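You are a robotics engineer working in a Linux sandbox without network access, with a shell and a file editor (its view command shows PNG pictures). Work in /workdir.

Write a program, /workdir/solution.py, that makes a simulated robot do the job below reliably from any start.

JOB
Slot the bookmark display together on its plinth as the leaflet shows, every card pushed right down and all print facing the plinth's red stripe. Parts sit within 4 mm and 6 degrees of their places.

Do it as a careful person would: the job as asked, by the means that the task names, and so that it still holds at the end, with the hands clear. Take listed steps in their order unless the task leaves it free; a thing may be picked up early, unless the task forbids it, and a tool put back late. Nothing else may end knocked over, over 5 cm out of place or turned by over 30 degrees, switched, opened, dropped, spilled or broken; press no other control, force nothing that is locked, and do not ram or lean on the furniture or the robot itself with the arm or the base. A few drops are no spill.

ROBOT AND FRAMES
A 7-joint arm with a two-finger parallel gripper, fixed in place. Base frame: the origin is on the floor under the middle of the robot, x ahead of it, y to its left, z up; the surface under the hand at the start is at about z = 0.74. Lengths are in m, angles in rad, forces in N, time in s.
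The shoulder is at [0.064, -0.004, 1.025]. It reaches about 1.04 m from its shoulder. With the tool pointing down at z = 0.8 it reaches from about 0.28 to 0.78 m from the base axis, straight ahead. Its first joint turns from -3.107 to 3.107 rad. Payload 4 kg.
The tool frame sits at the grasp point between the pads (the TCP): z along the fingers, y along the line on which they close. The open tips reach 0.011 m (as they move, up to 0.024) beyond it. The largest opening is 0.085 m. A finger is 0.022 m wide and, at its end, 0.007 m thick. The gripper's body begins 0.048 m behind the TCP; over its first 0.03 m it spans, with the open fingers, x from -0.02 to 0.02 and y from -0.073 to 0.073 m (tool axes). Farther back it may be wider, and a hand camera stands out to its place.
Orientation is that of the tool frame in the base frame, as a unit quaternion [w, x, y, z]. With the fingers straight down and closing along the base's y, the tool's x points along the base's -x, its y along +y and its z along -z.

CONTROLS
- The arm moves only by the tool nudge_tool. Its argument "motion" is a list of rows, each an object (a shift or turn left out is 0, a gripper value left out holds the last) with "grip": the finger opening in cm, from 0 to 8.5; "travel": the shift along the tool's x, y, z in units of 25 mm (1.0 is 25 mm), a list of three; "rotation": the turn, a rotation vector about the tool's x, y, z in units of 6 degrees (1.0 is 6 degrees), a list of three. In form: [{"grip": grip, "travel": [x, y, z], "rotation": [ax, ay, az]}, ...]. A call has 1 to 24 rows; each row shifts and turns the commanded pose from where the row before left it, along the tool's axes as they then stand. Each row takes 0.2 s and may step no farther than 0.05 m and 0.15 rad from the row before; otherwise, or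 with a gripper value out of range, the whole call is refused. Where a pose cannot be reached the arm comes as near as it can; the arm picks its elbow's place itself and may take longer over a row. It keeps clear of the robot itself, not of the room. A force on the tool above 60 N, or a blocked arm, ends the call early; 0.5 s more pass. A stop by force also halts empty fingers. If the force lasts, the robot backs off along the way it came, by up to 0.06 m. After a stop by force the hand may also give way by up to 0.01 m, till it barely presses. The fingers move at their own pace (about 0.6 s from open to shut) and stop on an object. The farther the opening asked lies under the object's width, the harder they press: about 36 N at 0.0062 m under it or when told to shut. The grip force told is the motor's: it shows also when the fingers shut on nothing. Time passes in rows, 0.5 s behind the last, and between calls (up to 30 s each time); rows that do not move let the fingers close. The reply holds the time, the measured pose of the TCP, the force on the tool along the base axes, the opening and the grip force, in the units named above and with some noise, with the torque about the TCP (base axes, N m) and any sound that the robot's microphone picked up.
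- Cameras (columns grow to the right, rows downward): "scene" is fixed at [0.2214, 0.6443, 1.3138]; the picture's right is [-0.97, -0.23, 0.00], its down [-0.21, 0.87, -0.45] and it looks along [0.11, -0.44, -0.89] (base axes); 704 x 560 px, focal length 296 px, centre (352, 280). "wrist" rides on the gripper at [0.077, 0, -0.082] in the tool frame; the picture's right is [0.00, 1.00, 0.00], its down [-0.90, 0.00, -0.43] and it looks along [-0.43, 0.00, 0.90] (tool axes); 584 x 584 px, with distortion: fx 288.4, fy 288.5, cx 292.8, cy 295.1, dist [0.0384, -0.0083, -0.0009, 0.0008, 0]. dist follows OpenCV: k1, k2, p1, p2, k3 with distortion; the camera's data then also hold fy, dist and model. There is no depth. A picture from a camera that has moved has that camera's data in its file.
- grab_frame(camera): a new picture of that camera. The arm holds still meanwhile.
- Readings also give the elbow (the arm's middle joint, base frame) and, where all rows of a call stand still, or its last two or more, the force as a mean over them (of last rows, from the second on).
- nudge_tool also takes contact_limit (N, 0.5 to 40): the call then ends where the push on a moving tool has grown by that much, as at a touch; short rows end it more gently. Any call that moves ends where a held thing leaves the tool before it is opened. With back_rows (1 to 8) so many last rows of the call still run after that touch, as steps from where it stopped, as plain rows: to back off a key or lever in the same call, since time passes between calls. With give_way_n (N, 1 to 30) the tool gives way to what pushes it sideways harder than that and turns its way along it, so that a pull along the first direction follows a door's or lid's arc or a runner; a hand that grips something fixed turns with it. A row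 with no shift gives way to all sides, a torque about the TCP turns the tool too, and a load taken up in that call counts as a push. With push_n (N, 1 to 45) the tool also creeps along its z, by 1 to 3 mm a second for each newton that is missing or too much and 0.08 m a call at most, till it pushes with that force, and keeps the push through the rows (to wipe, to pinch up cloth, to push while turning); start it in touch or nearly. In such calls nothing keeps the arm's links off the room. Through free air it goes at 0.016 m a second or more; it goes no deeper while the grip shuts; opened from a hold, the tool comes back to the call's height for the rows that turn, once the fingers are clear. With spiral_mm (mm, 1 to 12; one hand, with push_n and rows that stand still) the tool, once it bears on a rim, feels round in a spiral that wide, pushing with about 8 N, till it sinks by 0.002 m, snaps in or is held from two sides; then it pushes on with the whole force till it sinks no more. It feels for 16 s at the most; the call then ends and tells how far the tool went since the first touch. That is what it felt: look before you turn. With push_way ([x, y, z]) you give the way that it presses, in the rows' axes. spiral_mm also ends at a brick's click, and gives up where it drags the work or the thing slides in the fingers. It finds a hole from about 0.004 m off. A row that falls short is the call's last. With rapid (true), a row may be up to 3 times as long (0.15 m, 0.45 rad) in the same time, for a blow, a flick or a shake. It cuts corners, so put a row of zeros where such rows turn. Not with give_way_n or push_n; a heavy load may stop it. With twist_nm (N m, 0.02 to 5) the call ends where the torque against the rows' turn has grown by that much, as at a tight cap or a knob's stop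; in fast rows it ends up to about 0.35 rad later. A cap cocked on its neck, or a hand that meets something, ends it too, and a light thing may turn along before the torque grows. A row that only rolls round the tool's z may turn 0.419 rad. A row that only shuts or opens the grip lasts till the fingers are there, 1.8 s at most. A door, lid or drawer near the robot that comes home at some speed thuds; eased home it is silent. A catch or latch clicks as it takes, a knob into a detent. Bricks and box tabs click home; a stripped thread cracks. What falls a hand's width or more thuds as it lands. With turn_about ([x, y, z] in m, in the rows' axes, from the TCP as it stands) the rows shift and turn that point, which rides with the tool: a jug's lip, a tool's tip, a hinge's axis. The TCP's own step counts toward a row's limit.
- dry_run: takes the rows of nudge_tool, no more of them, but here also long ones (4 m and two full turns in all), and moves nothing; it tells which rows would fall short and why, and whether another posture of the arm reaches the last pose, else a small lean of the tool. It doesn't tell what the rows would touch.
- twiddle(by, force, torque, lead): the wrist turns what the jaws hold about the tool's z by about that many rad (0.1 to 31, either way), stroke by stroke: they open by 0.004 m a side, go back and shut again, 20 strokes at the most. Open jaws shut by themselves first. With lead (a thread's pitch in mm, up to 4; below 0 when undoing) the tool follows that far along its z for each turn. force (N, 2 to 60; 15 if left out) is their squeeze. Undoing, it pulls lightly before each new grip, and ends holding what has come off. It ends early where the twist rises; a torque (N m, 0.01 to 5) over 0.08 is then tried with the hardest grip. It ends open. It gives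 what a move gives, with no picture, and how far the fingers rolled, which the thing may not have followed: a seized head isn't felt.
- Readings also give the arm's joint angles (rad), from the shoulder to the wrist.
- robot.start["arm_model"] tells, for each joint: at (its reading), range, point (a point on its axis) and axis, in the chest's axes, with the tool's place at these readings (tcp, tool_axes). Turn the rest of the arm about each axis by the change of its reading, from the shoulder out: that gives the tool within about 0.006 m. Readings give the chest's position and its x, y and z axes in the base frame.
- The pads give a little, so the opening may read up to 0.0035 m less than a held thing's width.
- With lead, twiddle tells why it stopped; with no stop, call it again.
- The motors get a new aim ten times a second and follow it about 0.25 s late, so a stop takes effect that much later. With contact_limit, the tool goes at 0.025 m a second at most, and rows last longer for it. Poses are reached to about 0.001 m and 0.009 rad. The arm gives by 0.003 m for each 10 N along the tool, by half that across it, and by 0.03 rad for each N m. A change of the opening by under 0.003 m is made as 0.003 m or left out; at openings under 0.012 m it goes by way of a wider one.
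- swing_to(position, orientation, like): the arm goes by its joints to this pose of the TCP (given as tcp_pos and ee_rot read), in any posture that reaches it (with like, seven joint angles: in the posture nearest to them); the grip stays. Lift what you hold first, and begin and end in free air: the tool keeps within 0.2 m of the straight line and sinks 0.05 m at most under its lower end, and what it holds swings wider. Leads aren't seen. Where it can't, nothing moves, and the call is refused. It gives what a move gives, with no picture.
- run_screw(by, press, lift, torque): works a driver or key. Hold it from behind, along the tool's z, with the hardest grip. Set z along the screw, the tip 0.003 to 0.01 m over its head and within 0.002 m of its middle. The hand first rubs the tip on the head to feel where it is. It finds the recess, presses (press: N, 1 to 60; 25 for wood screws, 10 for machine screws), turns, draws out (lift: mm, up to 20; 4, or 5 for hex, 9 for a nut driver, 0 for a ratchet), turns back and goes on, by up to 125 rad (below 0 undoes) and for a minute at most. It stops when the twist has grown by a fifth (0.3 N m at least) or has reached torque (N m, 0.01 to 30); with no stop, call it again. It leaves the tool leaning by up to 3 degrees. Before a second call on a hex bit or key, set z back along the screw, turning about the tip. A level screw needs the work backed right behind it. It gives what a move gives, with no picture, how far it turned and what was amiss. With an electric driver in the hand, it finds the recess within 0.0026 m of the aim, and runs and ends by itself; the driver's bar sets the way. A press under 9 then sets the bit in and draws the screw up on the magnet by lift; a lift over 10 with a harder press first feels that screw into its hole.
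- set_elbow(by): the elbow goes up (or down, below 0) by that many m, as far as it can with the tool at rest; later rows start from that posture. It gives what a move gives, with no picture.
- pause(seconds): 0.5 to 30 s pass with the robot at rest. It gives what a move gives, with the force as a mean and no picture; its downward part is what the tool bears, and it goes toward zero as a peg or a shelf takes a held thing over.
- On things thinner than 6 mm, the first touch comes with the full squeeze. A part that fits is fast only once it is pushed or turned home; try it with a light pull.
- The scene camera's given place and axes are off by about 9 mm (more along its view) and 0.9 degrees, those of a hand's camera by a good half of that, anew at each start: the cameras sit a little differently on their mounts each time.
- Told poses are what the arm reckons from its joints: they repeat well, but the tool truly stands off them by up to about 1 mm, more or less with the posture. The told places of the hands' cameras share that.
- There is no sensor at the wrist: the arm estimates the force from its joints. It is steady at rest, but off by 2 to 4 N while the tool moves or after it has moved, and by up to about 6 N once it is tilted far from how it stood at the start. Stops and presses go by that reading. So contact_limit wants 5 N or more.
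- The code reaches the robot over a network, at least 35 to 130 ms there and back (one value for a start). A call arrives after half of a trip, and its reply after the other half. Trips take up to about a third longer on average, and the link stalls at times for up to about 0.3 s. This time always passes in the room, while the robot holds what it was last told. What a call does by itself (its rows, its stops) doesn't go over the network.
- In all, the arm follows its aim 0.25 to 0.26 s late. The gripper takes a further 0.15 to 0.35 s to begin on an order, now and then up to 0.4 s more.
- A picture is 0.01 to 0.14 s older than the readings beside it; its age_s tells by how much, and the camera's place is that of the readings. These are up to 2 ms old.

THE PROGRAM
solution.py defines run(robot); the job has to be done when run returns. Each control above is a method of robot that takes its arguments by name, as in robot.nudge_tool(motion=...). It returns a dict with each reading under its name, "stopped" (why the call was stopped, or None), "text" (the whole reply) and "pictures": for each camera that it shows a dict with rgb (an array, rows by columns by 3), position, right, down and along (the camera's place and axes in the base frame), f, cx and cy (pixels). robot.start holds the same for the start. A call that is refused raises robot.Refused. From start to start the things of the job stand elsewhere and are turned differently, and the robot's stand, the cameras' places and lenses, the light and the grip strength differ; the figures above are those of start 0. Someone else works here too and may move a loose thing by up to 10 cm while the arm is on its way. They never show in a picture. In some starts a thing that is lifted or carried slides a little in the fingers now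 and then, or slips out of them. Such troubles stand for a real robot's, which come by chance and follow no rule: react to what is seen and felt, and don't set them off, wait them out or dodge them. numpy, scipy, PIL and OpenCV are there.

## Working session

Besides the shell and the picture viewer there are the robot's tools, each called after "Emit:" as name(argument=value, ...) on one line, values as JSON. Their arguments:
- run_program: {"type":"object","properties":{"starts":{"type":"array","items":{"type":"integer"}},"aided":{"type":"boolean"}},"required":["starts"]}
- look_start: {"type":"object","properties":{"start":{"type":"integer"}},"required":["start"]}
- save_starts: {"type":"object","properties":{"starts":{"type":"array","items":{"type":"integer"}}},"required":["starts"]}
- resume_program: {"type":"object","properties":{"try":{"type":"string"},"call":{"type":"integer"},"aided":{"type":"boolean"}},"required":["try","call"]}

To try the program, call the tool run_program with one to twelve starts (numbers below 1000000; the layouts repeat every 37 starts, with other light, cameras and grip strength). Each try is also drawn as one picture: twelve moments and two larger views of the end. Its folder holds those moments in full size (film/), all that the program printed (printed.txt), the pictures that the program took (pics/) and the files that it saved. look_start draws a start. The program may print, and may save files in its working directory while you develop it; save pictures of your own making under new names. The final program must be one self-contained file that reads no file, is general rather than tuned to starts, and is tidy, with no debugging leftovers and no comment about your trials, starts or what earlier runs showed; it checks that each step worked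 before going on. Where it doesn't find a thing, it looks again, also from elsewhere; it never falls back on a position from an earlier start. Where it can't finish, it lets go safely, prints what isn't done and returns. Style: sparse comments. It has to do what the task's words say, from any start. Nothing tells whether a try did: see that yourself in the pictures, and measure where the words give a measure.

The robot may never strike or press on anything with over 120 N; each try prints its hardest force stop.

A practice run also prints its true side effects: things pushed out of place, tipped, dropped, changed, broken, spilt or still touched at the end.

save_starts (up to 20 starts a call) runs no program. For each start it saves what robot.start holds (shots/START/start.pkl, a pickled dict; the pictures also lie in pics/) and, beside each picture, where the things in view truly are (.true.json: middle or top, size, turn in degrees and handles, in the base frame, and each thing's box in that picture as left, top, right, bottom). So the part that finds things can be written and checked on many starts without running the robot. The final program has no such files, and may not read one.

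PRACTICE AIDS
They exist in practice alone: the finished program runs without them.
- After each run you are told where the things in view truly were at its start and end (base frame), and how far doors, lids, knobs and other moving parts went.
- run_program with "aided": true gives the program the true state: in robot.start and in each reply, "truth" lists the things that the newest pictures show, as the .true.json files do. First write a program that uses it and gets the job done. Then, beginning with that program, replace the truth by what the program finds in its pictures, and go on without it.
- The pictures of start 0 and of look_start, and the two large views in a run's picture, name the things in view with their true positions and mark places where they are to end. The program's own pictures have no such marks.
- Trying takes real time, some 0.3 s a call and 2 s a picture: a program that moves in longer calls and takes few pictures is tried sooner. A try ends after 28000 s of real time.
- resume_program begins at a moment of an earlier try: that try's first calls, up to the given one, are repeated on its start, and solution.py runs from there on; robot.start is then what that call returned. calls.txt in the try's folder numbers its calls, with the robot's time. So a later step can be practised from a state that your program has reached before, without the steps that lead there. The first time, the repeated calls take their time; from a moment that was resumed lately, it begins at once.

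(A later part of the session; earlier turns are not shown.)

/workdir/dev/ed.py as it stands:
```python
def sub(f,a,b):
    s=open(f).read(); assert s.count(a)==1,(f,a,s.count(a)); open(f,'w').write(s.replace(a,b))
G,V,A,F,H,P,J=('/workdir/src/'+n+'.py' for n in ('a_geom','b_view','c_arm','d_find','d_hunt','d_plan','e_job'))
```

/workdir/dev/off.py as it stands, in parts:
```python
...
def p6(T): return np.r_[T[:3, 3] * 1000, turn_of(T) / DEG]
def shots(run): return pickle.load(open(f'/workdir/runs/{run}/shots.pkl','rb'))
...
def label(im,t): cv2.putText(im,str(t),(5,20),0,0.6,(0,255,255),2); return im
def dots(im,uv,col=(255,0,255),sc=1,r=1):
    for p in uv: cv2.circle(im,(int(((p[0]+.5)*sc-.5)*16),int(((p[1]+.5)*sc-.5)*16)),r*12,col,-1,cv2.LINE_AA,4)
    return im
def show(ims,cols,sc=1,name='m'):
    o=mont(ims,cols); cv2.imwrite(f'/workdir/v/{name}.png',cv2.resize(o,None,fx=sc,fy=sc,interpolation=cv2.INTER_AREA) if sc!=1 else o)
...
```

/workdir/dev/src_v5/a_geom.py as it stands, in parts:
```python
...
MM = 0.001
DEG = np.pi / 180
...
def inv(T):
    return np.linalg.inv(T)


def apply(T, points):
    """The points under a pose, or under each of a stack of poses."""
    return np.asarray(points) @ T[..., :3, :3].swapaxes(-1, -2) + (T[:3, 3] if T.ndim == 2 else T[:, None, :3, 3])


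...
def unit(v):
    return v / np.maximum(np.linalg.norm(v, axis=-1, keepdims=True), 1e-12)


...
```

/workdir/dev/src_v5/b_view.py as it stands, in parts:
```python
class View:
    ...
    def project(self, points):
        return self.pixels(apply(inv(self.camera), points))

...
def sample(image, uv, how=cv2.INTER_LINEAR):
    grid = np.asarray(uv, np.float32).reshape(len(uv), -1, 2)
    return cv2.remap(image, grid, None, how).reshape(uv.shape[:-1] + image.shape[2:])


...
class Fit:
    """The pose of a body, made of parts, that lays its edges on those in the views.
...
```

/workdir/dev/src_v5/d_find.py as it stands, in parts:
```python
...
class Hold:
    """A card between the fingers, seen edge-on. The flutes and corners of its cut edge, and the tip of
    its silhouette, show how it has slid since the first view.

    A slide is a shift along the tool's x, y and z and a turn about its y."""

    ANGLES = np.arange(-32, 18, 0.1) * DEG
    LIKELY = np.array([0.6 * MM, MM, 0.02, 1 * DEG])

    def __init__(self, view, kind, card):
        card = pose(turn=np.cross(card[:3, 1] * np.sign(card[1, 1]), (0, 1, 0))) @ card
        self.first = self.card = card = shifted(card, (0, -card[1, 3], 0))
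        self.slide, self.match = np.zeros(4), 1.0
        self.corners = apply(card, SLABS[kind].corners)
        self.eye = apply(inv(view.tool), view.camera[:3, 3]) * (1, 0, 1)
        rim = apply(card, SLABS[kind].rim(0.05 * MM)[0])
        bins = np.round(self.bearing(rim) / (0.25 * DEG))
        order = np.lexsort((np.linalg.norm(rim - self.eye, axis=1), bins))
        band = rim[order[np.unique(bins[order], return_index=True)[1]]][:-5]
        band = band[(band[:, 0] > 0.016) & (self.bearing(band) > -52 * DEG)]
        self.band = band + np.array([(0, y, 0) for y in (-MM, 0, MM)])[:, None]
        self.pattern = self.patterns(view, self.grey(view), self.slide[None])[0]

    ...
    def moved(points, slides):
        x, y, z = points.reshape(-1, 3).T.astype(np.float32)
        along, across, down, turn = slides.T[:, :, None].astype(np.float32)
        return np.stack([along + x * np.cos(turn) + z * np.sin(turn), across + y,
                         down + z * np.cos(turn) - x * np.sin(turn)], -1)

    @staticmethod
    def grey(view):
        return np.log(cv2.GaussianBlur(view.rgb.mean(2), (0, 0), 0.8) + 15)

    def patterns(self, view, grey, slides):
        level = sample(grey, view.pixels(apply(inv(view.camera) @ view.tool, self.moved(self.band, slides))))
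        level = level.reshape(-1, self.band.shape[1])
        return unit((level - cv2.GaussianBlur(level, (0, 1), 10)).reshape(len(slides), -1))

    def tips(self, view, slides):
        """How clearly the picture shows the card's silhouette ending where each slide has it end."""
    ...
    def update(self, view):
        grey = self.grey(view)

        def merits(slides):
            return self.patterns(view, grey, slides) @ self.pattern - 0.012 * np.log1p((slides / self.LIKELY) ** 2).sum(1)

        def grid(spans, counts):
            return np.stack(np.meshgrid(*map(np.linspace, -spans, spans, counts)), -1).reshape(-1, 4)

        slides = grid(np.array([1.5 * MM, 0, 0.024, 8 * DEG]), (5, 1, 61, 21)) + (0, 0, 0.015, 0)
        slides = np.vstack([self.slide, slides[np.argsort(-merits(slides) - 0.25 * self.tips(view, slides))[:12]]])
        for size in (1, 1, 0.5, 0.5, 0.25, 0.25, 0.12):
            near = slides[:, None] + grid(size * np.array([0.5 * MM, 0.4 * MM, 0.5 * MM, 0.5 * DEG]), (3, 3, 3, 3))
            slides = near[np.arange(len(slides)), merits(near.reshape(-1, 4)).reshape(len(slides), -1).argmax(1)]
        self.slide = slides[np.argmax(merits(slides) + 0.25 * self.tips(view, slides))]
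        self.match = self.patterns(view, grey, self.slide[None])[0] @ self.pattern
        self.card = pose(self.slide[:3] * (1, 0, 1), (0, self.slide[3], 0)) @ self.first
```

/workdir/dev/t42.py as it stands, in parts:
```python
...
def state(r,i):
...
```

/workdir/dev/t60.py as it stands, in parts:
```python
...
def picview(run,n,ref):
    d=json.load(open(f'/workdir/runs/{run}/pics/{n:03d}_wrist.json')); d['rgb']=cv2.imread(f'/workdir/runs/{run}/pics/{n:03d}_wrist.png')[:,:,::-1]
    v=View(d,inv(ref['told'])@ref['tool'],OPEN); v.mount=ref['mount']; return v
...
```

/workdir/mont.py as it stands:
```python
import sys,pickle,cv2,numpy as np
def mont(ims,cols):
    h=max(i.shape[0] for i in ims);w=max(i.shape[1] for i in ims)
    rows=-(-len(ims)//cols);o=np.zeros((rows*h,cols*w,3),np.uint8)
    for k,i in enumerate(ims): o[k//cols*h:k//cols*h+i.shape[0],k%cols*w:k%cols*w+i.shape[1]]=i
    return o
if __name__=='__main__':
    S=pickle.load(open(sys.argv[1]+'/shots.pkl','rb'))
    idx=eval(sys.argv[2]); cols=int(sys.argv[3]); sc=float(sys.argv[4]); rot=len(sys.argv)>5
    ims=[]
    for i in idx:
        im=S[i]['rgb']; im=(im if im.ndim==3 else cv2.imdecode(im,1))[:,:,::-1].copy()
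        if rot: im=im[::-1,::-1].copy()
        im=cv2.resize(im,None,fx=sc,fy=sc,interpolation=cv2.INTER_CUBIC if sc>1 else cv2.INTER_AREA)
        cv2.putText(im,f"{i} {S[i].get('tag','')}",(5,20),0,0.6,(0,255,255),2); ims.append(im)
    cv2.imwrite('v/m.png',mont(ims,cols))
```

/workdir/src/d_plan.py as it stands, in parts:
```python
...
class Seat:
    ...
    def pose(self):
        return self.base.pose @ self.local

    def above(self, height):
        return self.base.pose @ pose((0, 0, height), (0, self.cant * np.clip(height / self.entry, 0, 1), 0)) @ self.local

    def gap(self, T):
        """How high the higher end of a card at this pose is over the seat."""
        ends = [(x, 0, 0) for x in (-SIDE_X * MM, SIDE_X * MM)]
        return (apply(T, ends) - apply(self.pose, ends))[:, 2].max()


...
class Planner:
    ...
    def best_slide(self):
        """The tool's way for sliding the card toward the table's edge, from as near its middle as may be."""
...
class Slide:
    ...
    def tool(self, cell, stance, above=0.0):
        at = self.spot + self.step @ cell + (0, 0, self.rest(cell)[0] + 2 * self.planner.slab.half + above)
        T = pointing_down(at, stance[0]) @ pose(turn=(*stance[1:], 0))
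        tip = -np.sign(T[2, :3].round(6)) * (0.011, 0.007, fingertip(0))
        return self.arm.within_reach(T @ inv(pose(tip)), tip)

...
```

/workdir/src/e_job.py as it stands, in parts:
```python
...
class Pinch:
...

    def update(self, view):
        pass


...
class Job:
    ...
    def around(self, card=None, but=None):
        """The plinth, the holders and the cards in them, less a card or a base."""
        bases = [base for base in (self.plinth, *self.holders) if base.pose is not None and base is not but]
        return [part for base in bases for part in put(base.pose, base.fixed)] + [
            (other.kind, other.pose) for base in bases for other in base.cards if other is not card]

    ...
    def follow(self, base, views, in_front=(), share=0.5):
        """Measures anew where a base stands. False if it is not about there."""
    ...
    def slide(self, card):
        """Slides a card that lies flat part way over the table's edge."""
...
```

```bash
cd /workdir && cat dev/dbg.py; cat dev/t42.py | head -40; cat dev/trk.py | head -50; ls runs | tail -20
```

```text
import pickle, sys
np.set_printoptions(precision=1, suppress=True, linewidth=200)
SHOTS = []
Arm.force = property(lambda self: np.array(self.reading['wrist_force']))
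LAST = {}
LOG = open('log.txt', 'w')
def log(*a, **k): print(*a, file=LOG, flush=True, **k)
def both(*a): print(*a); log(*a)
def p6(T): return np.r_[T[:3, 3] * 1000, turn_of(T) / DEG]
_feel = Arm.feel_down
def feel(self, *a): print('  feel', LAST['card']); return _feel(self, *a)
Arm.feel_down = feel
def callers():
    f, out = sys._getframe(2), []
    while f:
        if isinstance(f.f_locals.get('self'), Job) and not f.f_code.co_name.startswith('<') and f.f_code.co_name != 'g': out.append(f.f_code.co_name)
        f = f.f_back
    return out
def keep(view, arm, tag):
    job = LAST['job']
    SHOTS.append(dict(rgb=cv2.imencode('.png', view.rgb.astype(np.uint8))[1], told=view.told, tool=view.tool, opening=view.opening, mount=view.mount, tag=tag,
        focal=view.focal, centre=view.centre, dist=view.dist, time=arm.reading['time'], aim=arm.aim, truth=LAST.get('truth'), card=LAST.get('card'),
        plinth=job.plinth.pose, cards=[(c.kind, c.pose, c.base is job.plinth) for c in job.cards], holders=[h.pose for h in job.holders],
        leaflet=job.leaflet.pose, edge=job.edge, last=None, bases=[(None, None) if c.base is None else ((job.plinth, *job.holders).index(c.base), c.base.cards[c]) for c in job.cards]))
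    log(f'[{len(SHOTS) - 1}] {tag} t={arm.reading["time"]} call={LAST["calls"]}')
_look = Arm.look
def look(self):
    view = _look(self); keep(view, self, '<'.join(callers()[:3])); return view
Arm.look = look
_scene = Job.scene
def scene(self):
    view = _scene(self); keep(view, self.arm, 'scene'); return view
Job.scene = scene
def truth_off(kind, T):
    """True middle in the estimated frame (mm), true tilt, yaw error."""
    ts = [t for t in LAST.get('truth') or [] if t['name'].startswith('display' if kind == 'plinth' else kind)]
    if not ts or kind == 'groove' or T is None: return ''
    mid = np.array([0, 0, -0.006]) if kind == 'plinth' else np.insert((SLABS[kind].outline.min(0) + SLABS[kind].outline.max(0)) / 2, 1, 0)
    t = min(ts, key=lambda t: np.linalg.norm(t['centre'] - apply(T, mid)))
    yaw = wrap((t['yaw'] + (90 if kind in ('side', 'divider') else 0)) * DEG - yaw_of(T)) / DEG
    return f"true{(apply(inv(T), t['centre']) - mid) * 1000} yaw {yaw:.1f} tilt {np.degrees(np.arccos(min(T[2, 2], 1))):.0f}/{t.get('tilt', 0)}"
_fit = Fit.__init__
def fit(self, views, parts, guess, *a, **k):
    _fit(self, views, parts, guess, *a, **k)
    log('    fit', parts[0][0], len(parts), f'{self.share:.2f} {self.count}', p6(inv(guess) @ self.pose), truth_off(parts[0][0], self.pose @ parts[0][1]))
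Fit.__init__ = fit
_upd = Hold.update
def upd(self, view):
    _upd(self, view)
    log(f'    hold {self.match:.2f} ', self.slide / (MM, MM, MM, DEG), truth_off(LAST['card'].split()[0], view.tool @ self.card))
Hold.update = upd
_cal = calibrate
def calibrate(*a):
    r = _cal(*a); log('    cal', p6(r[0]), f'{r[2]:.2f}', truth_off('plinth', r[1])); return r
def traced(name, short=False):
    f = getattr(Job, name)
    def g(self, *a, **k):
        if name == 'place': LAST['card'] = a[0].name; log('=====', a[0].name)
        try: r = f(self, *a, **k)
        except Dropped:
            log(f'  {name} DROPPED')
            if name == 'still_held': LAST['drop'] = self.arm.tool; both('DROP', LAST['card'], callers()[:3], 't', self.arm.reading['time'], self.arm.reading['tcp_pos'], 'call', LAST['calls'])
            raise
        if name != 'still_held':
            log(f'  {name} ->', r if isinstance(r, (bool, np.bool_, type(None))) else 'ok')
            if short and (r is None or (isinstance(r, (bool, np.bool_)) and not r)): print('  no', name, LAST['card'], 'call', LAST['calls'])
        return r
    setattr(Job, name, g)
for n in ('place', 'still_held', 'take_stock', 'fetch'): traced(n)
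for n in ('grab', 'lift', 'press', 'wiggle', 'sight', 'seated', 'carry', 'locate', 'insert'): traced(n, True)
_gap = Seat.gap
def gap(self, T):
    r = _gap(self, T); log(f'    gap {r * 1000:.1f} F', LAST['job'].arm.force); return r
Seat.gap = gap
import time as _time
def announced(name):
    f = getattr(Job, name)
    def g(self, card, *a):
        t0, c0 = self.arm.reading['time'], LAST['calls']
        log('--', name)
        try: return f(self, card, *a)
        finally: (log if name in ('rescue','seek') else both)(f'  {name} {card.name} calls {c0}-{LAST["calls"]} {self.arm.reading["time"] - t0:.0f}s', 'base', None if card.base is None else (self.plinth, *self.holders).index(card.base), truth_off(card.kind, card.pose) if name == 'seek' else '')
    setattr(Job, name, g)
for n in ('seek', 'rescue', 'stand', 'slide'):
    if hasattr(Job, n): announced(n)
_bg = Planner.best_grasp
def bg(self, *a):
    t0 = _time.time(); g = _bg(self, *a); SHOTS and SHOTS[-1].update(last=self.card.pose, state=([b.pose for b in (LAST['job'].plinth, *LAST['job'].holders, LAST['job'].leaflet)]))
    if g is None: both(f'  plan none {_time.time() - t0:.0f}s')
    else: both(f'  plan cost {g.cost:.1f} open {g.opening} pitch {np.degrees(np.arcsin(g.approach[1,2])):.0f} at', g.approach[:3,3]*1000, f'{_time.time() - t0:.0f}s')
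    return g
Planner.best_grasp = bg
_job = Job.__init__
def job_init(self, robot):
    LAST['job'] = self; LAST['calls'] = 0
    for name in ('nudge_tool', 'swing_to', 'pause', 'set_elbow', 'grab_frame', 'dry_run'):
        def wrapper(_f=getattr(robot, name), _n=name, **kw):
            LAST['calls'] += 1
            try: r = _f(**kw)
            except robot.Refused as e:
                log('  refused', _n, callers()[:2], str(e)[:40] if _n == 'swing_to' else str(e)[:200]); log(kw); LAST['calls'] -= 1; raise
            if _n == 'swing_to': log('    swing like', np.round(kw['like'], 2).tolist(), 'got', np.round(r['joint angles'], 2).tolist())
            if _n == 'grab_frame': LAST['truth'] = r.get('truth')
            elif _n != 'dry_run' and (r['stopped'] or 'out of reach' in r['text']):
                log('   ', _n, len(kw.get('motion', [])), kw.get('contact_limit'), 'tcp', r['tcp_pos'], 'F', r['wrist_force'], 'o', r['opening'], 'STOP', str(r['stopped'])[:90], [l for l in r['text'].split('\n') if 'reach' in l or 'joint angles' in l] if 'out of reach' in r['text'] else '')
                if 'out of reach' in r['text'] or (r['stopped'] and not kw.get('contact_limit') and 'left the tool' not in r['stopped'] and not kw.get('push_n')): print('  stop', callers()[:3], str(r['stopped'])[:60], 'call', LAST['calls'])
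            return r
        setattr(robot, name, wrapper)
    _job(self, robot)
Job.__init__ = job_init
_run = run
def run(robot):
    try:
        _run(robot)
    finally:
        pickle.dump(SHOTS, open('shots.pkl', 'wb'))
        print('t', LAST['job'].arm.reading['time'], 'calls', LAST['calls'])
exec(open('/workdir/dev/off.py').read())
class R: pass
def state(r,i):
    S=shots(r); s=S[i]
    robot=R(); robot.start=pickle.load(open(f"/workdir/shots/{int(r.split('start')[1])%37}/start.pkl",'rb'))
    job=Job(robot); job.arm.mount=s['mount']; job.plinth.stand_at(s['plinth'])
    for h,T in zip(job.holders,s['holders']): h.stand_at(T)
    if s['leaflet'] is not None: job.leaflet.stand_at(s['leaflet'])
    for c,(k,T,_),(b,local) in zip(job.cards,s['cards'],s['bases']):
        c.move_to(None if b is None else (job.plinth,*job.holders)[b],local); c.pose=T
    return job,[c for c in job.cards if c.name==s['card']][0],S
if __name__=='__main__':
    r=sys.argv[1]; S=shots(r); idx=[i for i,s in enumerate(S) if s['tag'].startswith('rescue')]; print(idx)
    job,card,S=state(r,idx[1]); P=job.planner(card)
    for h in job.holders:
        for a in h.free_grooves():
            for f in (0,np.pi):
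                S0=h.pose@flat_pose(0,a,0,f); print(a,f,[round(P.margins(S0@pointing_down(card.grip,hd),OPEN)*1000,1) for hd in (0,np.pi)])
    show([label(bgr(view(S[i])),i) for i in (idx[0]-1,idx[0],idx[1]-2,idx[1],idx[1]+1,idx[2]-2)],3,0.75)

# practice only: redo a rescue from a stored state, printing where things truly are after each move
def run(robot):
    job = boot(robot, RUN, int(RUN.split('start')[1]))
    S = pickle.load(open(f'/workdir/runs/{RUN}/shots.pkl', 'rb'))
    card = next(c for c in job.cards if c.name == LAST['card'])
    card.move_to(None); card.pose = S[SHOT]['cards'][job.cards.index(card)][1]
    move = job.arm.move
    def m(*a, **k):
        r = move(*a, **k)
        tr = robot.grab_frame(camera='scene')['truth']
        print(len(a), k, r, 'tcp', np.round(job.arm.tool[:3, 3], 4).tolist(), 'err', p6(inv(job.arm.aim) @ job.arm.tool), 'F', job.arm.force, [(t['name'][:4], t['centre'], t['yaw']) for t in tr if t['name'].startswith(WATCH)])
        return r
    job.arm.move = m
    try: job.rescue(card)
    except (Unfinished, Dropped) as why: print('Not done:', repr(why))
    finally: pickle.dump(SHOTS, open('shots.pkl', 'wb'))
091_start3
091_start31
091_start34
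091_start8
092_start3
093_start3
094_start66
094_start67
094_start68
094_start69
094_start70
094_start71
094_start72
094_start73
094_start74
094_start75
094_start76
094_start77
095_start67
095_start71
```

```bash
cd /workdir && cat > dev/t90.py <<'E'
exec(open("/workdir/dev/t60.py").read().rsplit("if __name__",1)[0])
r='095_start67'; S=shots(r); i=[i for i,s in enumerate(S) if s['tag'].startswith('grab')][1]
job,card,S=state(r,i); ref=S[i]
print(card.name, p6(ref['mount']) if 'p6' in globals() else ref['mount'][:3,3])
V=lambda n: picview('094_start67',n,ref)
v=V(41); hold=Hold(v,card.kind,inv(v.tool)@card.pose)
for n in (43,46,49,53,59,62,66,70,76,79,82):
    v=V(n); hold.update(v); print(n, round(hold.match,2), (hold.slide/(MM,MM,MM,DEG)).round(1), 'gap',round(card.seat.gap(v.tool@hold.card)*1000,1),'tcp z',v.tool[2,3].round(4))
E
python3 dev/t90.py; cat dev/off.py; grep -h "hold " runs/0[0-9][0-9]_*/log.txt | sed 's/[][]/ /g' | awk '{print $2, $5, $6}' | python3 -c "
import sys,numpy as np
a=[]
for l in sys.stdin:
    try: a.append(list(map(float,l.split())))
    except: pass
a=np.array([x for x in a if len(x)==3]); print(len(a))
for lo,hi in ((-9,1),(1,5),(5,10),(10,15),(15,20),(20,25),(25,30),(30,45)):
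    m=(a[:,1]>=lo)&(a[:,1]<hi); print(lo,hi,m.sum(), np.percentile(a[m,0],[0,5,25,50,75]).round(2) if m.any() else '')
"
```

```text
side card 1 [-6.06 -1.74 -2.36 -0.14 -0.23  0.14]
43 0.98 [0.  0.  0.1 0.1] gap 34.4 tcp z 0.858
46 0.93 [ 0.7 -0.2 -0.7  0.1] gap 175.3 tcp z 0.998
49 0.43 [-0.1  0.3  8.9  4.3] gap 47.1 tcp z 0.8753
53 0.42 [ 2.2  0.  -6.8 -0.3] gap 58.8 tcp z 0.8751
59 0.45 [ 0.1 -0.  -9.9 -3.4] gap 53.8 tcp z 0.8639
62 0.43 [ 0.1  0.  -9.1 -3. ] gap 52.4 tcp z 0.8639
66 0.43 [0.  0.1 6.4 3.1] gap 54.1 tcp z 0.88
70 0.42 [  0.6   0.  -10.   -3. ] gap 64.9 tcp z 0.8749
76 0.44 [ -0.1   0.  -10.8  -3.9] gap 61.0 tcp z 0.8736
79 0.46 [  0.1   0.2 -12.6  -4.3] gap 62.5 tcp z 0.8731
82 0.44 [  0.1   0.2 -13.1  -4.6] gap 63.0 tcp z 0.8728
import sys,glob,pickle,time,cv2,numpy as np
sys.path.insert(0,'/workdir')
from mont import mont
for f in sorted(glob.glob('/workdir/src/*.py')): exec(compile(open(f).read(),f,'exec'))
np.set_printoptions(precision=2, suppress=True, linewidth=200)
def p6(T): return np.r_[T[:3, 3] * 1000, turn_of(T) / DEG]
def shots(run): return pickle.load(open(f'/workdir/runs/{run}/shots.pkl','rb'))
def view(s,mount=None):
    rgb=s['rgb'] if s['rgb'].ndim==3 else cv2.imdecode(s['rgb'],1)
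    T=s['told']
    v=View(dict(rgb=rgb,f=s['focal'][0],fy=s['focal'][1],cx=s['centre'][0],cy=s['centre'][1],dist=s['dist'],position=T[:3,3],right=T[:3,0],down=T[:3,1],along=T[:3,2]),None if s['tool'] is None else inv(T)@s['tool'],s['opening'])
    v.mount=s['mount'] if mount is None else mount
    return v
def things(s):
    T={}
    for t in s['truth'] or []: T.setdefault(t['name'].split()[0],[]).append(t)
    return T
def tagged(S,tag): return [s for s in S if s['tag'].startswith(tag)]
def bgr(v): return np.ascontiguousarray(v.rgb[:,:,::-1].astype(np.uint8))
def label(im,t): cv2.putText(im,str(t),(5,20),0,0.6,(0,255,255),2); return im
def dots(im,uv,col=(255,0,255),sc=1,r=1):
    for p in uv: cv2.circle(im,(int(((p[0]+.5)*sc-.5)*16),int(((p[1]+.5)*sc-.5)*16)),r*12,col,-1,cv2.LINE_AA,4)
    return im
def show(ims,cols,sc=1,name='m'):
    o=mont(ims,cols); cv2.imwrite(f'/workdir/v/{name}.png',cv2.resize(o,None,fx=sc,fy=sc,interpolation=cv2.INTER_AREA) if sc!=1 else o)
RUNS=[r.split('/')[-1] for r in sorted(glob.glob('/workdir/runs/018_*'),key=lambda r:int(r.split('start')[1]))]
def true_card(t):
    k=t['name'].split()[0]
    o=SLABS[k].outline; mid=(o.min(0)+o.max(0))/2
    yaw=t['yaw']*DEG
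    return k,flat_pose(*t['centre'],yaw)
def start_cards(S):
    T={}
    for s in tagged(S,'overview'):
        for k,v in things(s).items():
            if len(v)>=len(T.get(k,[])): T[k]=v
    out=[]
    for k in OUTLINES:
        for t in T.get(k,[]):
            o=SLABS[k].outline; mid=(o.min(0)+o.max(0))/2
            out.append((k,flat_pose(*t['centre'][:2],0.746-o[:,1].min(),(t['yaw']+(90 if k in('side','divider') else 0))*DEG)@pose((-mid[0],0,0))))
    return out,T
TIER_RACK=[(k,flat_pose(0,n*MM,0,0)) for k,n in (('yellow',-72),('orange',-24),('red',24),('header',72))]
SIDE_RACK=[('side',flat_pose(0,-55*MM,11*MM,0)),('side',flat_pose(0,55*MM,11*MM,0)),('divider',flat_pose(0,0,0,0))]
def rails(parts): return [('rails',pose((0,T[1,3],0))) for k,T in parts]
2893
-9 1 2566 [0.33 0.91 0.96 0.99 1.  ]
1 5 168 [0.6  0.81 0.91 0.96 0.98]
5 10 105 [0.56 0.78 0.89 0.99 0.99]
10 15 13 [0.83 0.85 0.99 0.99 0.99]
15 20 5 [0.84 0.84 0.85 0.91 0.92]
20 25 15 [0.59 0.78 0.9  0.95 0.98]
25 30 6 [0.28 0.41 0.81 0.9  0.96]
30 45 6 [0.51 0.58 0.84 0.98 0.99]
```

```bash
cd /workdir && cp -r src dev/src_v6 && python3 - <<'E'
exec(open('dev/ed.py').read())
sub(F,"slides = grid(np.array([1.5 * MM, 0, 0.024, 8 * DEG]), (5, 1, 61, 21)) + (0, 0, 0.015, 0)","slides = grid(np.array([1.5 * MM, 0, 0.032, 8 * DEG]), (5, 1, 81, 21)) + (0, 0, 0.023, 0)")
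E
python3 dev/t90.py; grep -n "hold 0\.[0-6]" runs/0[0-9][0-9]_*/log.txt | cut -c1-200
```

```text
side card 1 [-6.06 -1.74 -2.36 -0.14 -0.23  0.14]
43 0.98 [0.  0.  0.1 0.1] gap 34.4 tcp z 0.858
46 0.93 [ 0.7 -0.2 -0.7  0.1] gap 175.3 tcp z 0.998
49 0.43 [-0.1  0.3  8.9  4.3] gap 47.1 tcp z 0.8753
53 0.42 [ 2.2  0.  -6.8 -0.3] gap 58.8 tcp z 0.8751
59 0.45 [ 0.1 -0.  -9.9 -3.4] gap 53.8 tcp z 0.8639
62 0.43 [ 0.1  0.  -9.1 -3. ] gap 52.4 tcp z 0.8639
66 0.43 [0.  0.1 6.4 3.1] gap 54.1 tcp z 0.88
70 0.42 [  0.6   0.  -10.   -3. ] gap 64.9 tcp z 0.8749
76 0.44 [ -0.1   0.  -10.8  -3.9] gap 61.0 tcp z 0.8736
79 0.46 [  0.1   0.2 -12.6  -4.3] gap 62.5 tcp z 0.8731
82 0.44 [  0.1   0.2 -13.1  -4.6] gap 63.0 tcp z 0.8728
runs/022_start19/log.txt:109:    hold 0.62 n=83 [3.  2.4 4.1] true[-2.4 -1.   4.7] yaw 0.7 tilt 7/6
runs/022_start27/log.txt:220:    hold 0.51 n=166 [-4.1 31.   2.1] true[ 4.2  0.6 33.6] yaw 0.4 tilt 5/5
runs/022_start27/log.txt:230:    hold 0.59 n=167 [ 1.6 24.9 -4.3] true[-0.1  0.2 29.1] yaw -0.2 tilt 8/7
runs/070_start8/log.txt:399:    hold 0.33  [-1.1  0.9 -5.5  4.3] true[-16.1  -0.1   0. ] yaw 0.5 tilt 4/13
runs/070_start8/log.txt:403:    hold 0.55  [-0.2  0.3 -9.8  8.2] true[-13.3  -0.3  -5.6] yaw 0.4 tilt 1/13
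runs/070_start8/log.txt:407:    hold 0.55  [-0.3  0.3 -9.6  8.2] true[-13.   -0.2  -4.6] yaw 0.4 tilt 2/13
runs/070_start8/log.txt:412:    hold 0.54  [ -0.2   0.4 -10.2   9.8] true[-12.5  -0.3  -5.2] yaw 0.3 tilt 2/13
runs/070_start8/log.txt:415:    hold 0.36  [  0.2   1.3 -10.6   8.8] true[-11.8   0.3  -3.5] yaw 0.1 tilt 1/13
runs/070_start8/log.txt:419:    hold 0.38  [  0.1   0.9 -12.4   7.2] true[-12.2   0.3  -4.5] yaw 0.0 tilt 2/13
runs/070_start8/log.txt:423:    hold 0.36  [ -0.    1.  -12.4   7.2] true[-12.5   0.2  -4.2] yaw 0.1 tilt 1/16
runs/070_start8/log.txt:428:    hold 0.33  [ 0.1  0.9 -7.4  5.7] true[-14.2  -0.    0.2] yaw -0.3 tilt 1/13
runs/070_start8/log.txt:431:    hold 0.46  [  0.3   0.4 -10.8   9.7] true[-11.6   0.   -2.7] yaw 0.4 tilt 4/14
runs/070_start8/log.txt:435:    hold 0.32  [  0.1   0.9 -11.5  11.4] true[-11.3  -0.3   1.2] yaw -0.3 tilt 4/13
runs/070_start8/log.txt:439:    hold 0.33  [  0.2   0.9 -11.5  11.6] true[-11.   -0.4   0.3] yaw 0.0 tilt 2/8
runs/070_start8/log.txt:444:    hold 0.28  [-0.6 -0.2 26.3  7.6] true[-17.7   0.3  39.7] yaw -0.4 tilt 3/13
runs/091_start29/log.txt:70:    hold 0.65  [ 0.1 -0.1  6.8 -0.3] true[-0.2 -0.5  0.1] yaw 0.4 tilt 0/0
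runs/091_start29/log.txt:75:    hold 0.69  [ 0.2  0.1  6.7 -0.1] true[-0.3 -0.  -0.8] yaw -0.5 tilt 0/0
runs/095_start67/log.txt:69:    hold 0.63  [0.1 0.  5.5 0.2] true[-0.2  0.  -0.4] yaw -0.2 tilt 0/0
runs/095_start67/log.txt:74:    hold 0.60  [0.4 0.1 4.8 0.2] true[ 0.2 -0.  -0.1] yaw 0.3 tilt 0/0
runs/095_start67/log.txt:79:    hold 0.56  [0.1 0.  5.2 0.3] true[ 0.4 -0.2 -0.7] yaw -0.7 tilt 0/0
```

```bash
cd /workdir && cat >> dev/t90.py <<'E'
ims=[]
def crop(v,pts,t):
    im=cv2.resize(bgr(v)[150:410,200:400],None,fx=3,fy=3,interpolation=cv2.INTER_CUBIC)
    return label(dots(im,v.project(apply(v.tool,pts))-(200,150),sc=3),t)
ims.append(crop(V(41),hold.band.reshape(-1,3)[::3],41))
for n in (49,53,59):
    v=V(n); grey=hold.grey(v)
    sl=np.array(list(product(np.arange(-3,3.1,.5)*MM,np.arange(-2,2.1,.5)*MM,np.arange(34,48,.5)*MM,np.arange(-5,5.1,.5)*DEG)))
    m=np.concatenate([hold.patterns(v,grey,c)@hold.pattern for c in np.array_split(sl,20)]); k=m.argmax()
    print(n,m[k],sl[k]/(MM,MM,MM,DEG),hold.tips(v,sl[k][None]))
    ims.append(crop(v,hold.moved(hold.band,sl[k][None])[0][::3],n))
show(ims,4)
E
python3 dev/t90.py | tail -3
```

```text
49 0.48610896 [-2.5 -1.  43.5  3.5] [0.72]
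53 0.4888249 [ 2.5 -2.  36.5  2. ] [0.05]
59 0.61514467 [ 0.  -2.  34.  -1.5] [0.1]
```

View /workdir/v/m.png

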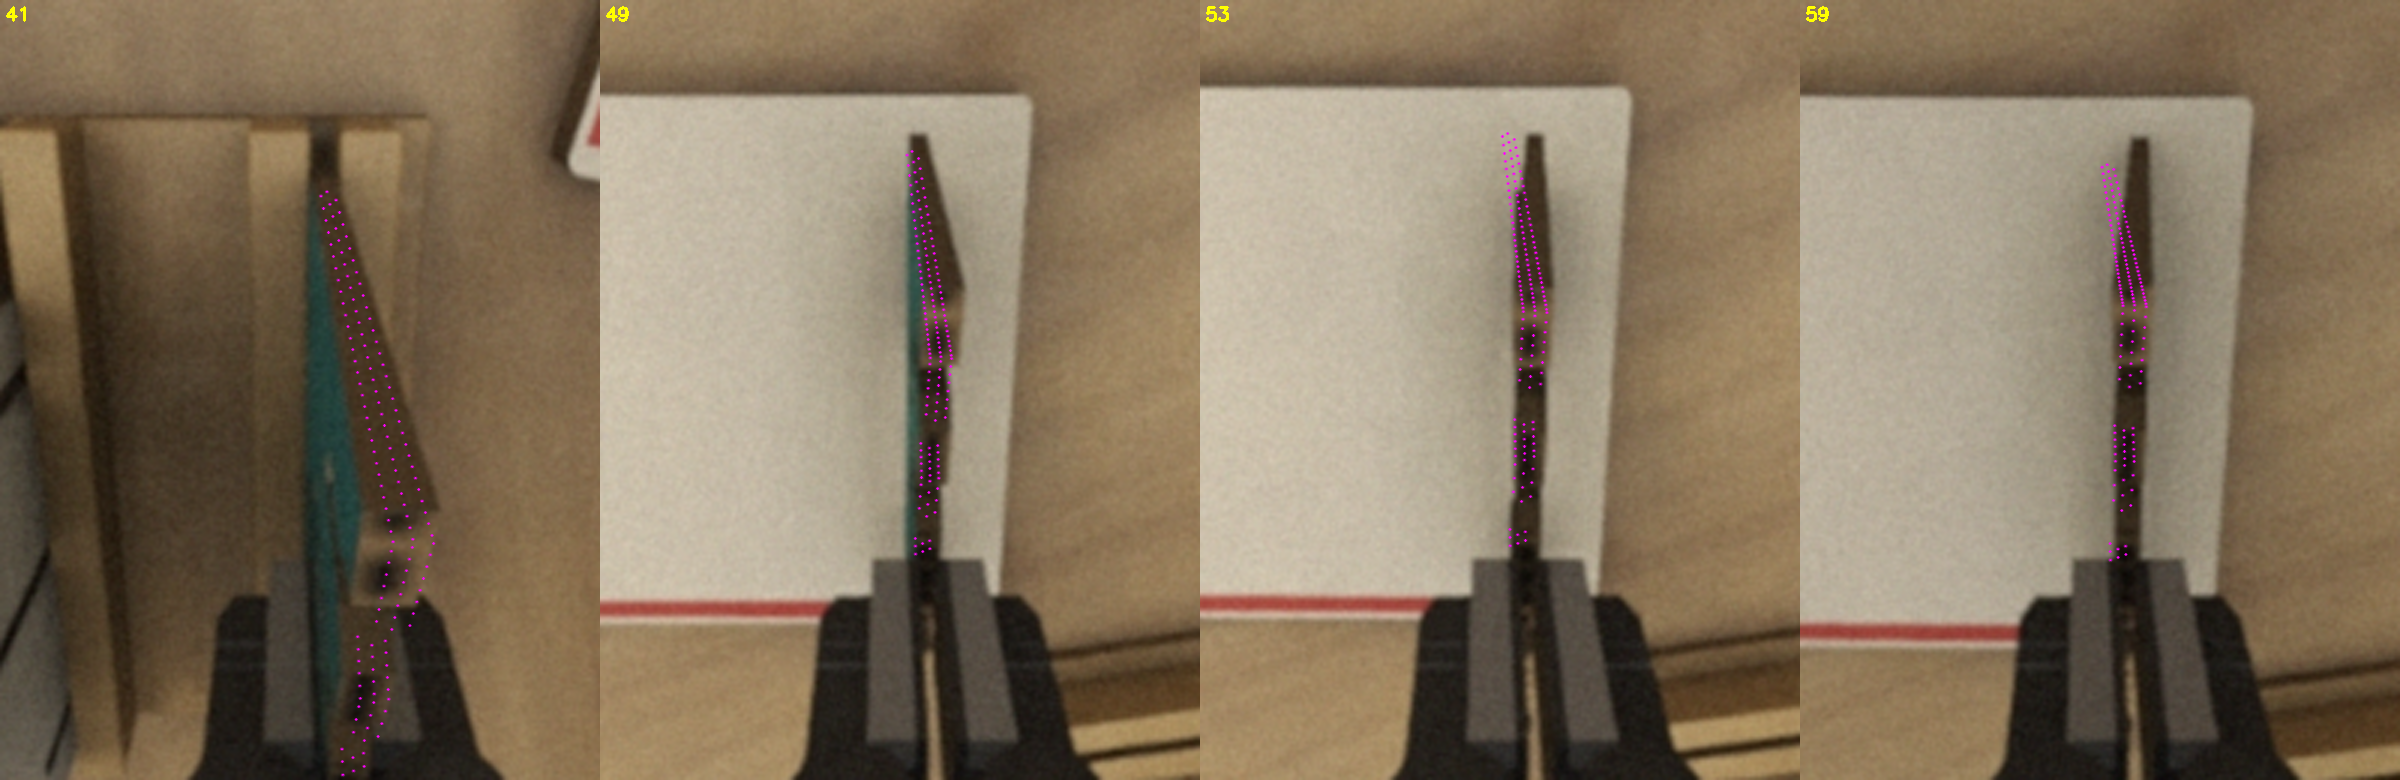

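```bash
cd /workdir && cp dev/src_v6/*.py src/ && cat > dev/t91.py <<'E'
exec(open("/workdir/dev/t60.py").read().rsplit("if __name__",1)[0])
r='095_start67'; S=shots(r); i=[i for i,s in enumerate(S) if s['tag'].startswith('grab')][1]
job,card,S=state(r,i); ref=S[i]
V=lambda n: picview('094_start67',n,ref)
v=V(41); hold=Hold(v,card.kind,inv(v.tool)@card.pose)
def match_at(hold,v,T):
    pts=apply(T@inv(hold.first),hold.band.reshape(-1,3))
    level=sample(hold.grey(v),v.project(pts)[None]).reshape(-1,hold.band.shape[1])
    return unit((level-cv2.GaussianBlur(level,(0,1),10)).ravel())@hold.pattern
ims=[]
for n in (46,49,53,59,62,66,70):
    v=V(n); ok=job.follow(job.plinth,[v])
    hs=np.arange(-4,20,1.)
    m=np.array([match_at(hold,v,card.seat.above(h*MM)) for h in hs])
    f=Fit([v],card.parts,card.seat.pose,(0,0,0.012,0,0.06,0),(1*MM,0.5*MM,0.02,0.01,0.1,0.01),job.around(card))
    print(n,ok,hs[m.argmax()],m.max().round(2),'at seat',m[4].round(2),'fit',round(f.share,2),f.count,round(card.seat.gap(f.pose)*1000,1))
    im=cv2.resize(bgr(v)[150:410,240:360],None,fx=3,fy=3,interpolation=cv2.INTER_CUBIC)
    ims.append(label(dots(im,v.project(apply(card.seat.pose@inv(hold.first),hold.band.reshape(-1,3)[::3]))-(240,150),sc=3),n))
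show(ims[1:],6)
E
python3 dev/t91.py
```

```text
46 True 1.0 0.06 at seat 0.06 fit 0.11 377 -0.2
49 True 17.0 0.1 at seat -0.07 fit 0.41 240 2.9
53 True 19.0 0.1 at seat -0.08 fit 0.31 200 -3.7
59 True 8.0 0.08 at seat 0.01 fit 0.17 202 -1.2
62 True 7.0 0.11 at seat -0.01 fit 0.28 204 -10.9
66 True 19.0 0.08 at seat -0.1 fit 0.65 197 -3.3
70 True 19.0 0.07 at seat -0.11 fit 0.34 247 -10.9
```

View /workdir/v/m.png

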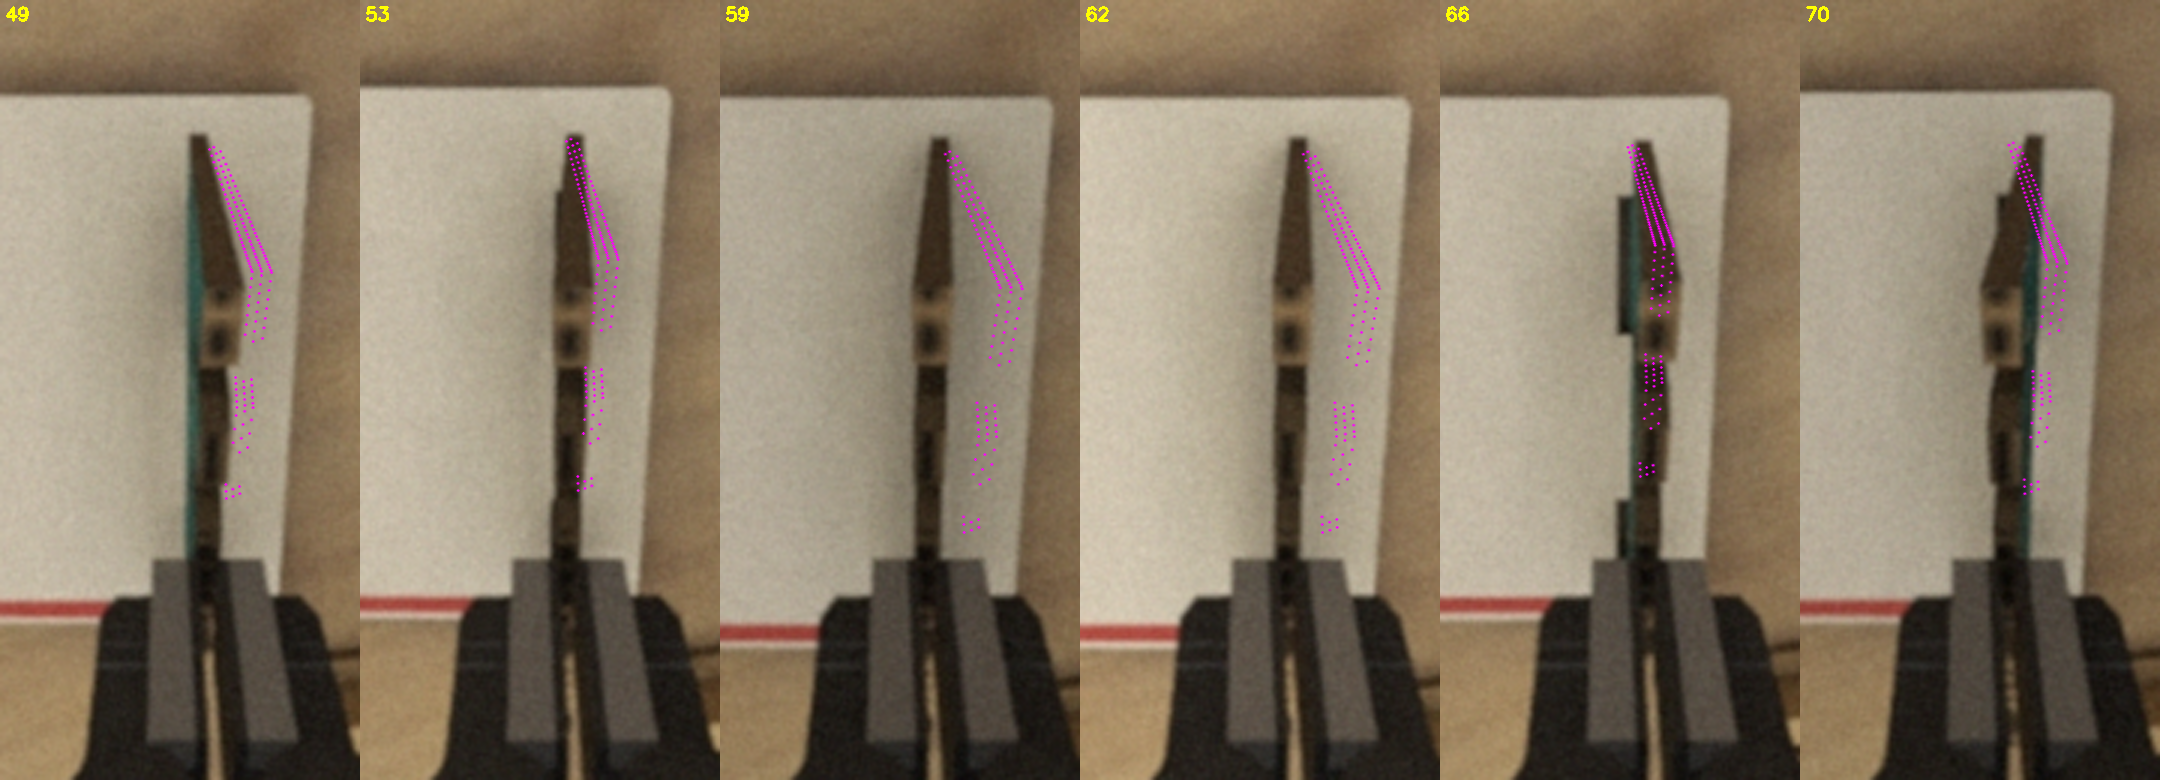

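```bash
cd /workdir && python3 - <<'E'
exec(open('dev/ed.py').read())
sub(F,"""    A slide is a shift along the tool's x, y and z and a turn about its y.\"\"\"""","""    A slide is a shift along the tool's x, y and z, a turn about its y and a lean about the fingertips.\"\"\"""")
sub(F,"LIKELY = np.array([0.6 * MM, MM, 0.02, 1 * DEG])","LIKELY = np.array([0.6 * MM, MM, 0.02, 1 * DEG, 2 * DEG])")
sub(F,"np.zeros(4), 1.0","np.zeros(5), 1.0")
sub(F,"""        along, across, down, turn = slides.T[:, :, None].astype(np.float32)
        return np.stack([along + x * np.cos(turn) + z * np.sin(turn), across + y,
                         down + z * np.cos(turn) - x * np.sin(turn)], -1)
""","""        along, across, down, turn, lean = slides.T[:, :, None].astype(np.float32)
        depth = down + z * np.cos(turn) - x * np.sin(turn)
        return np.stack([along + x * np.cos(turn) + z * np.sin(turn), across + y + lean * (depth - 0.024), depth], -1)
""")
s=open(F).read()
i=s.index("    def update(self, view):\n        grey")
s=s[:i]+'''    def best_slide(self, view, far, turn, lean):
        """The likeliest slide within these limits, and how well it matches."""
        grey = self.grey(view)

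        def merits(slides):
            return self.patterns(view, grey, slides) @ self.pattern - 0.012 * np.log1p((slides / self.LIKELY) ** 2).sum(1)

        def ranked(slides):
            return slides[np.argsort(-merits(slides) - 0.25 * self.tips(view, slides))]

        def grid(*axes):
            return np.stack(np.meshgrid(*axes), -1).reshape(-1, 5)

        coarse = np.linspace(-1.5, 1.5, 5) * MM, 0, np.arange(-9, far + 0.1, 0.8) * MM, np.arange(-turn, turn + 0.1, 0.8) * DEG
        slides = np.vstack([ranked(grid(*coarse, each * DEG))[:12] for each in range(-lean, lean + 1)])
        slides = np.vstack([self.slide, ranked(slides)[:12]])
        steps = grid(*np.outer((0.5 * MM, 0.4 * MM, 0.5 * MM, 0.5 * DEG), (-1, 0, 1)), (-0.3 * DEG, 0, 0.3 * DEG) if lean else 0)
        for size in (1, 1, 0.5, 0.5, 0.25, 0.25, 0.12):
            near = slides[:, None] + size * steps
            slides = near[np.arange(len(slides)), merits(near.reshape(-1, 5)).reshape(len(slides), -1).argmax(1)]
        best = ranked(slides)[:1]
        return best[0], self.patterns(view, grey, best)[0] @ self.pattern

    def update(self, view):
        slide, self.match = self.best_slide(view, 39, 8, 0)
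        if self.match < 0.55:
            slide, self.match = self.best_slide(view, 55, 20, 6)
        self.slide, self.card = slide, pose(slide[:3] * (1, 0, 1), (0, slide[3], 0)) @ self.first
'''
open(F,'w').write(s)
E
sed -i '/^ims=\[\]/,$d' dev/t90.py; time python3 dev/t90.py; sed -n 385,412p runs/070_start8/log.txt | cut -c1-200
```

```text
side card 1 [-6.06 -1.74 -2.36 -0.14 -0.23  0.14]
    hold 0.99  [ 0.9  0.   1.8 -1.5] true[-17.2  -0.    0.1] yaw 0.5 tilt 1/2
    fit plinth 4 0.88 1024 [-0.1 -0.5 -0.4 -0.   0.   0. ] true[1.6 0.7 0.4] yaw -0.5 tilt 0/0
  sight -> True
  carry -> True
[107] watch<sight<insert t=1015.0 call=349
    hold 0.99  [ 0.8  0.1  1.4 -2. ] true[-17.8  -0.   -0.2] yaw 0.5 tilt 1/1
    fit plinth 4 0.93 573 [ 0.2  0.4 -0.2  0.   0.  -0.1] true[1.4 0.4 0.2] yaw -0.4 tilt 0/0
  sight -> True
    nudge_tool 13 15 tcp [0.3369, 0.4835, 0.8216] F [-0.1, -1.3, 2.3] o 0.0039 STOP stopped in row 12: the force on the tool changed by as much as was asked; the commanded po 
[108] watch<press<insert t=1021.0 call=352
    hold 0.83  [ 2.3  0.1 -1.3  8.6] true[-11.7  -0.5  -0.1] yaw -0.4 tilt 11/13
    gap 28.0 F [-0.1 -1.3  2.3]
    nudge_tool 3 None tcp [0.3369, 0.4834, 0.82] F [0.5, 0.1, -0.3] o 0.0039 STOP stopped in row 3: it sank and bears again, or is held from two sides; the commanded pose i 
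[109] watch<press<insert t=1026.6 call=355
    hold 0.33  [-1.1  0.9 -5.5  4.3] true[-16.1  -0.1   0. ] yaw 0.5 tilt 4/13
    gap 22.2 F [ 0.5  0.  -0.7]
    nudge_tool 5 15 tcp [0.3372, 0.4841, 0.8201] F [0.2, -1.2, 1.5] o 0.0039 STOP stopped in row 3: the force on the tool changed by as much as was asked; the commanded pos 
[110] watch<press<insert t=1030.7 call=358
    hold 0.55  [-0.2  0.3 -9.8  8.2] true[-13.3  -0.3  -5.6] yaw 0.4 tilt 1/13
    gap 23.4 F [ 0.3 -0.2  2.5]
  press -> False
[111] watch<sight<insert t=1035.9 call=361
    hold 0.55  [-0.3  0.3 -9.6  8.2] true[-13.   -0.2  -4.6] yaw 0.4 tilt 2/13
    fit plinth 4 0.91 635 [-1.  -0.6 -0.7 -0.  -0.  -0.5] true[1.7 0.3 0.7] yaw 0.1 tilt 0/0
  sight -> True
    nudge_tool 13 15 tcp [0.3389, 0.4855, 0.8203] F [0.8, -0.4, 1.5] o 0.0039 STOP stopped in row 11: the force on the tool changed by as much as was asked; the commanded po 
[112] watch<press<insert t=1042.9 call=365
    hold 0.54  [ -0.2   0.4 -10.2   9.8] true[-12.5  -0.3  -5.2] yaw 0.3 tilt 2/13Traceback (most recent call last):
  File "/workdir/dev/t90.py", line 8, in <module>
    v=V(n); hold.update(v); print(n, round(hold.match,2), (hold.slide/(MM,MM,MM,DEG)).round(1), 'gap',round(card.seat.gap(v.tool@hold.card)*1000,1),'tcp z',v.tool[2,3].round(4))
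                                                           ~~~~~~~~~~^~~~~~~~~~~~~~~
ValueError: operands could not be broadcast together with shapes (5,) (4,) 

real	0m2.482s
user	0m2.546s
sys	0m0.675s
```

```bash
cd /workdir && sed -i 's/(MM,MM,MM,DEG)/(MM,MM,MM,DEG,DEG)/' dev/t90.py && sed -i 's/(MM, MM, MM, DEG)/(MM, MM, MM, DEG, DEG)/' dev/dbg.py; time /usr/bin/time -v python3 dev/t90.py 2>&1 | egrep -v "^\s+[A-LN-Z]|Minor|Major" || time python3 dev/t90.py
```

```text
bash: line 173: /usr/bin/time: No such file or directory
real	0m0.010s
user	0m0.004s
sys	0m0.005s
```

```bash
cd /workdir && echo "import resource; print(resource.getrusage(0).ru_maxrss/1e3,'MB')" >> dev/t90.py; time python3 dev/t90.py
```

```text
side card 1 [-6.06 -1.74 -2.36 -0.14 -0.23  0.14]
43 0.98 [0.  0.  0.1 0.1 0. ] gap 34.4 tcp z 0.858
46 0.93 [ 0.7 -0.2 -0.7  0.1  0. ] gap 175.3 tcp z 0.998
49 0.5 [ 0.1  1.2 -4.   5.3 -1.2] gap 61.0 tcp z 0.8753
53 0.57 [-0.1 -0.2 37.7 -0.1  3.1] gap 13.9 tcp z 0.8751
59 0.64 [ 0.2 -0.2 36.7 -0.4  3.1] gap 3.8 tcp z 0.8639
62 0.6 [ 0.1 -0.2 36.6 -0.5  3.1] gap 3.8 tcp z 0.8639
66 0.48 [ 0.   1.4 -4.5  4.6 -0.9] gap 66.7 tcp z 0.88
70 0.7 [ 0.1  0.4 37.7 -0.1  5.3] gap 13.8 tcp z 0.8749
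76 0.56 [ 0.5  0.2 39.5 -1.   5.3] gap 13.7 tcp z 0.8736
79 0.47 [ 0.1  0.  -8.5 -5.1  1. ] gap 59.4 tcp z 0.8731
82 0.5 [ 0.1  1.4 -8.2 -4.9  1.8] gap 58.5 tcp z 0.8728
1311.88 MB
real	3m4.974s
user	2m19.985s
sys	1m4.133s
```

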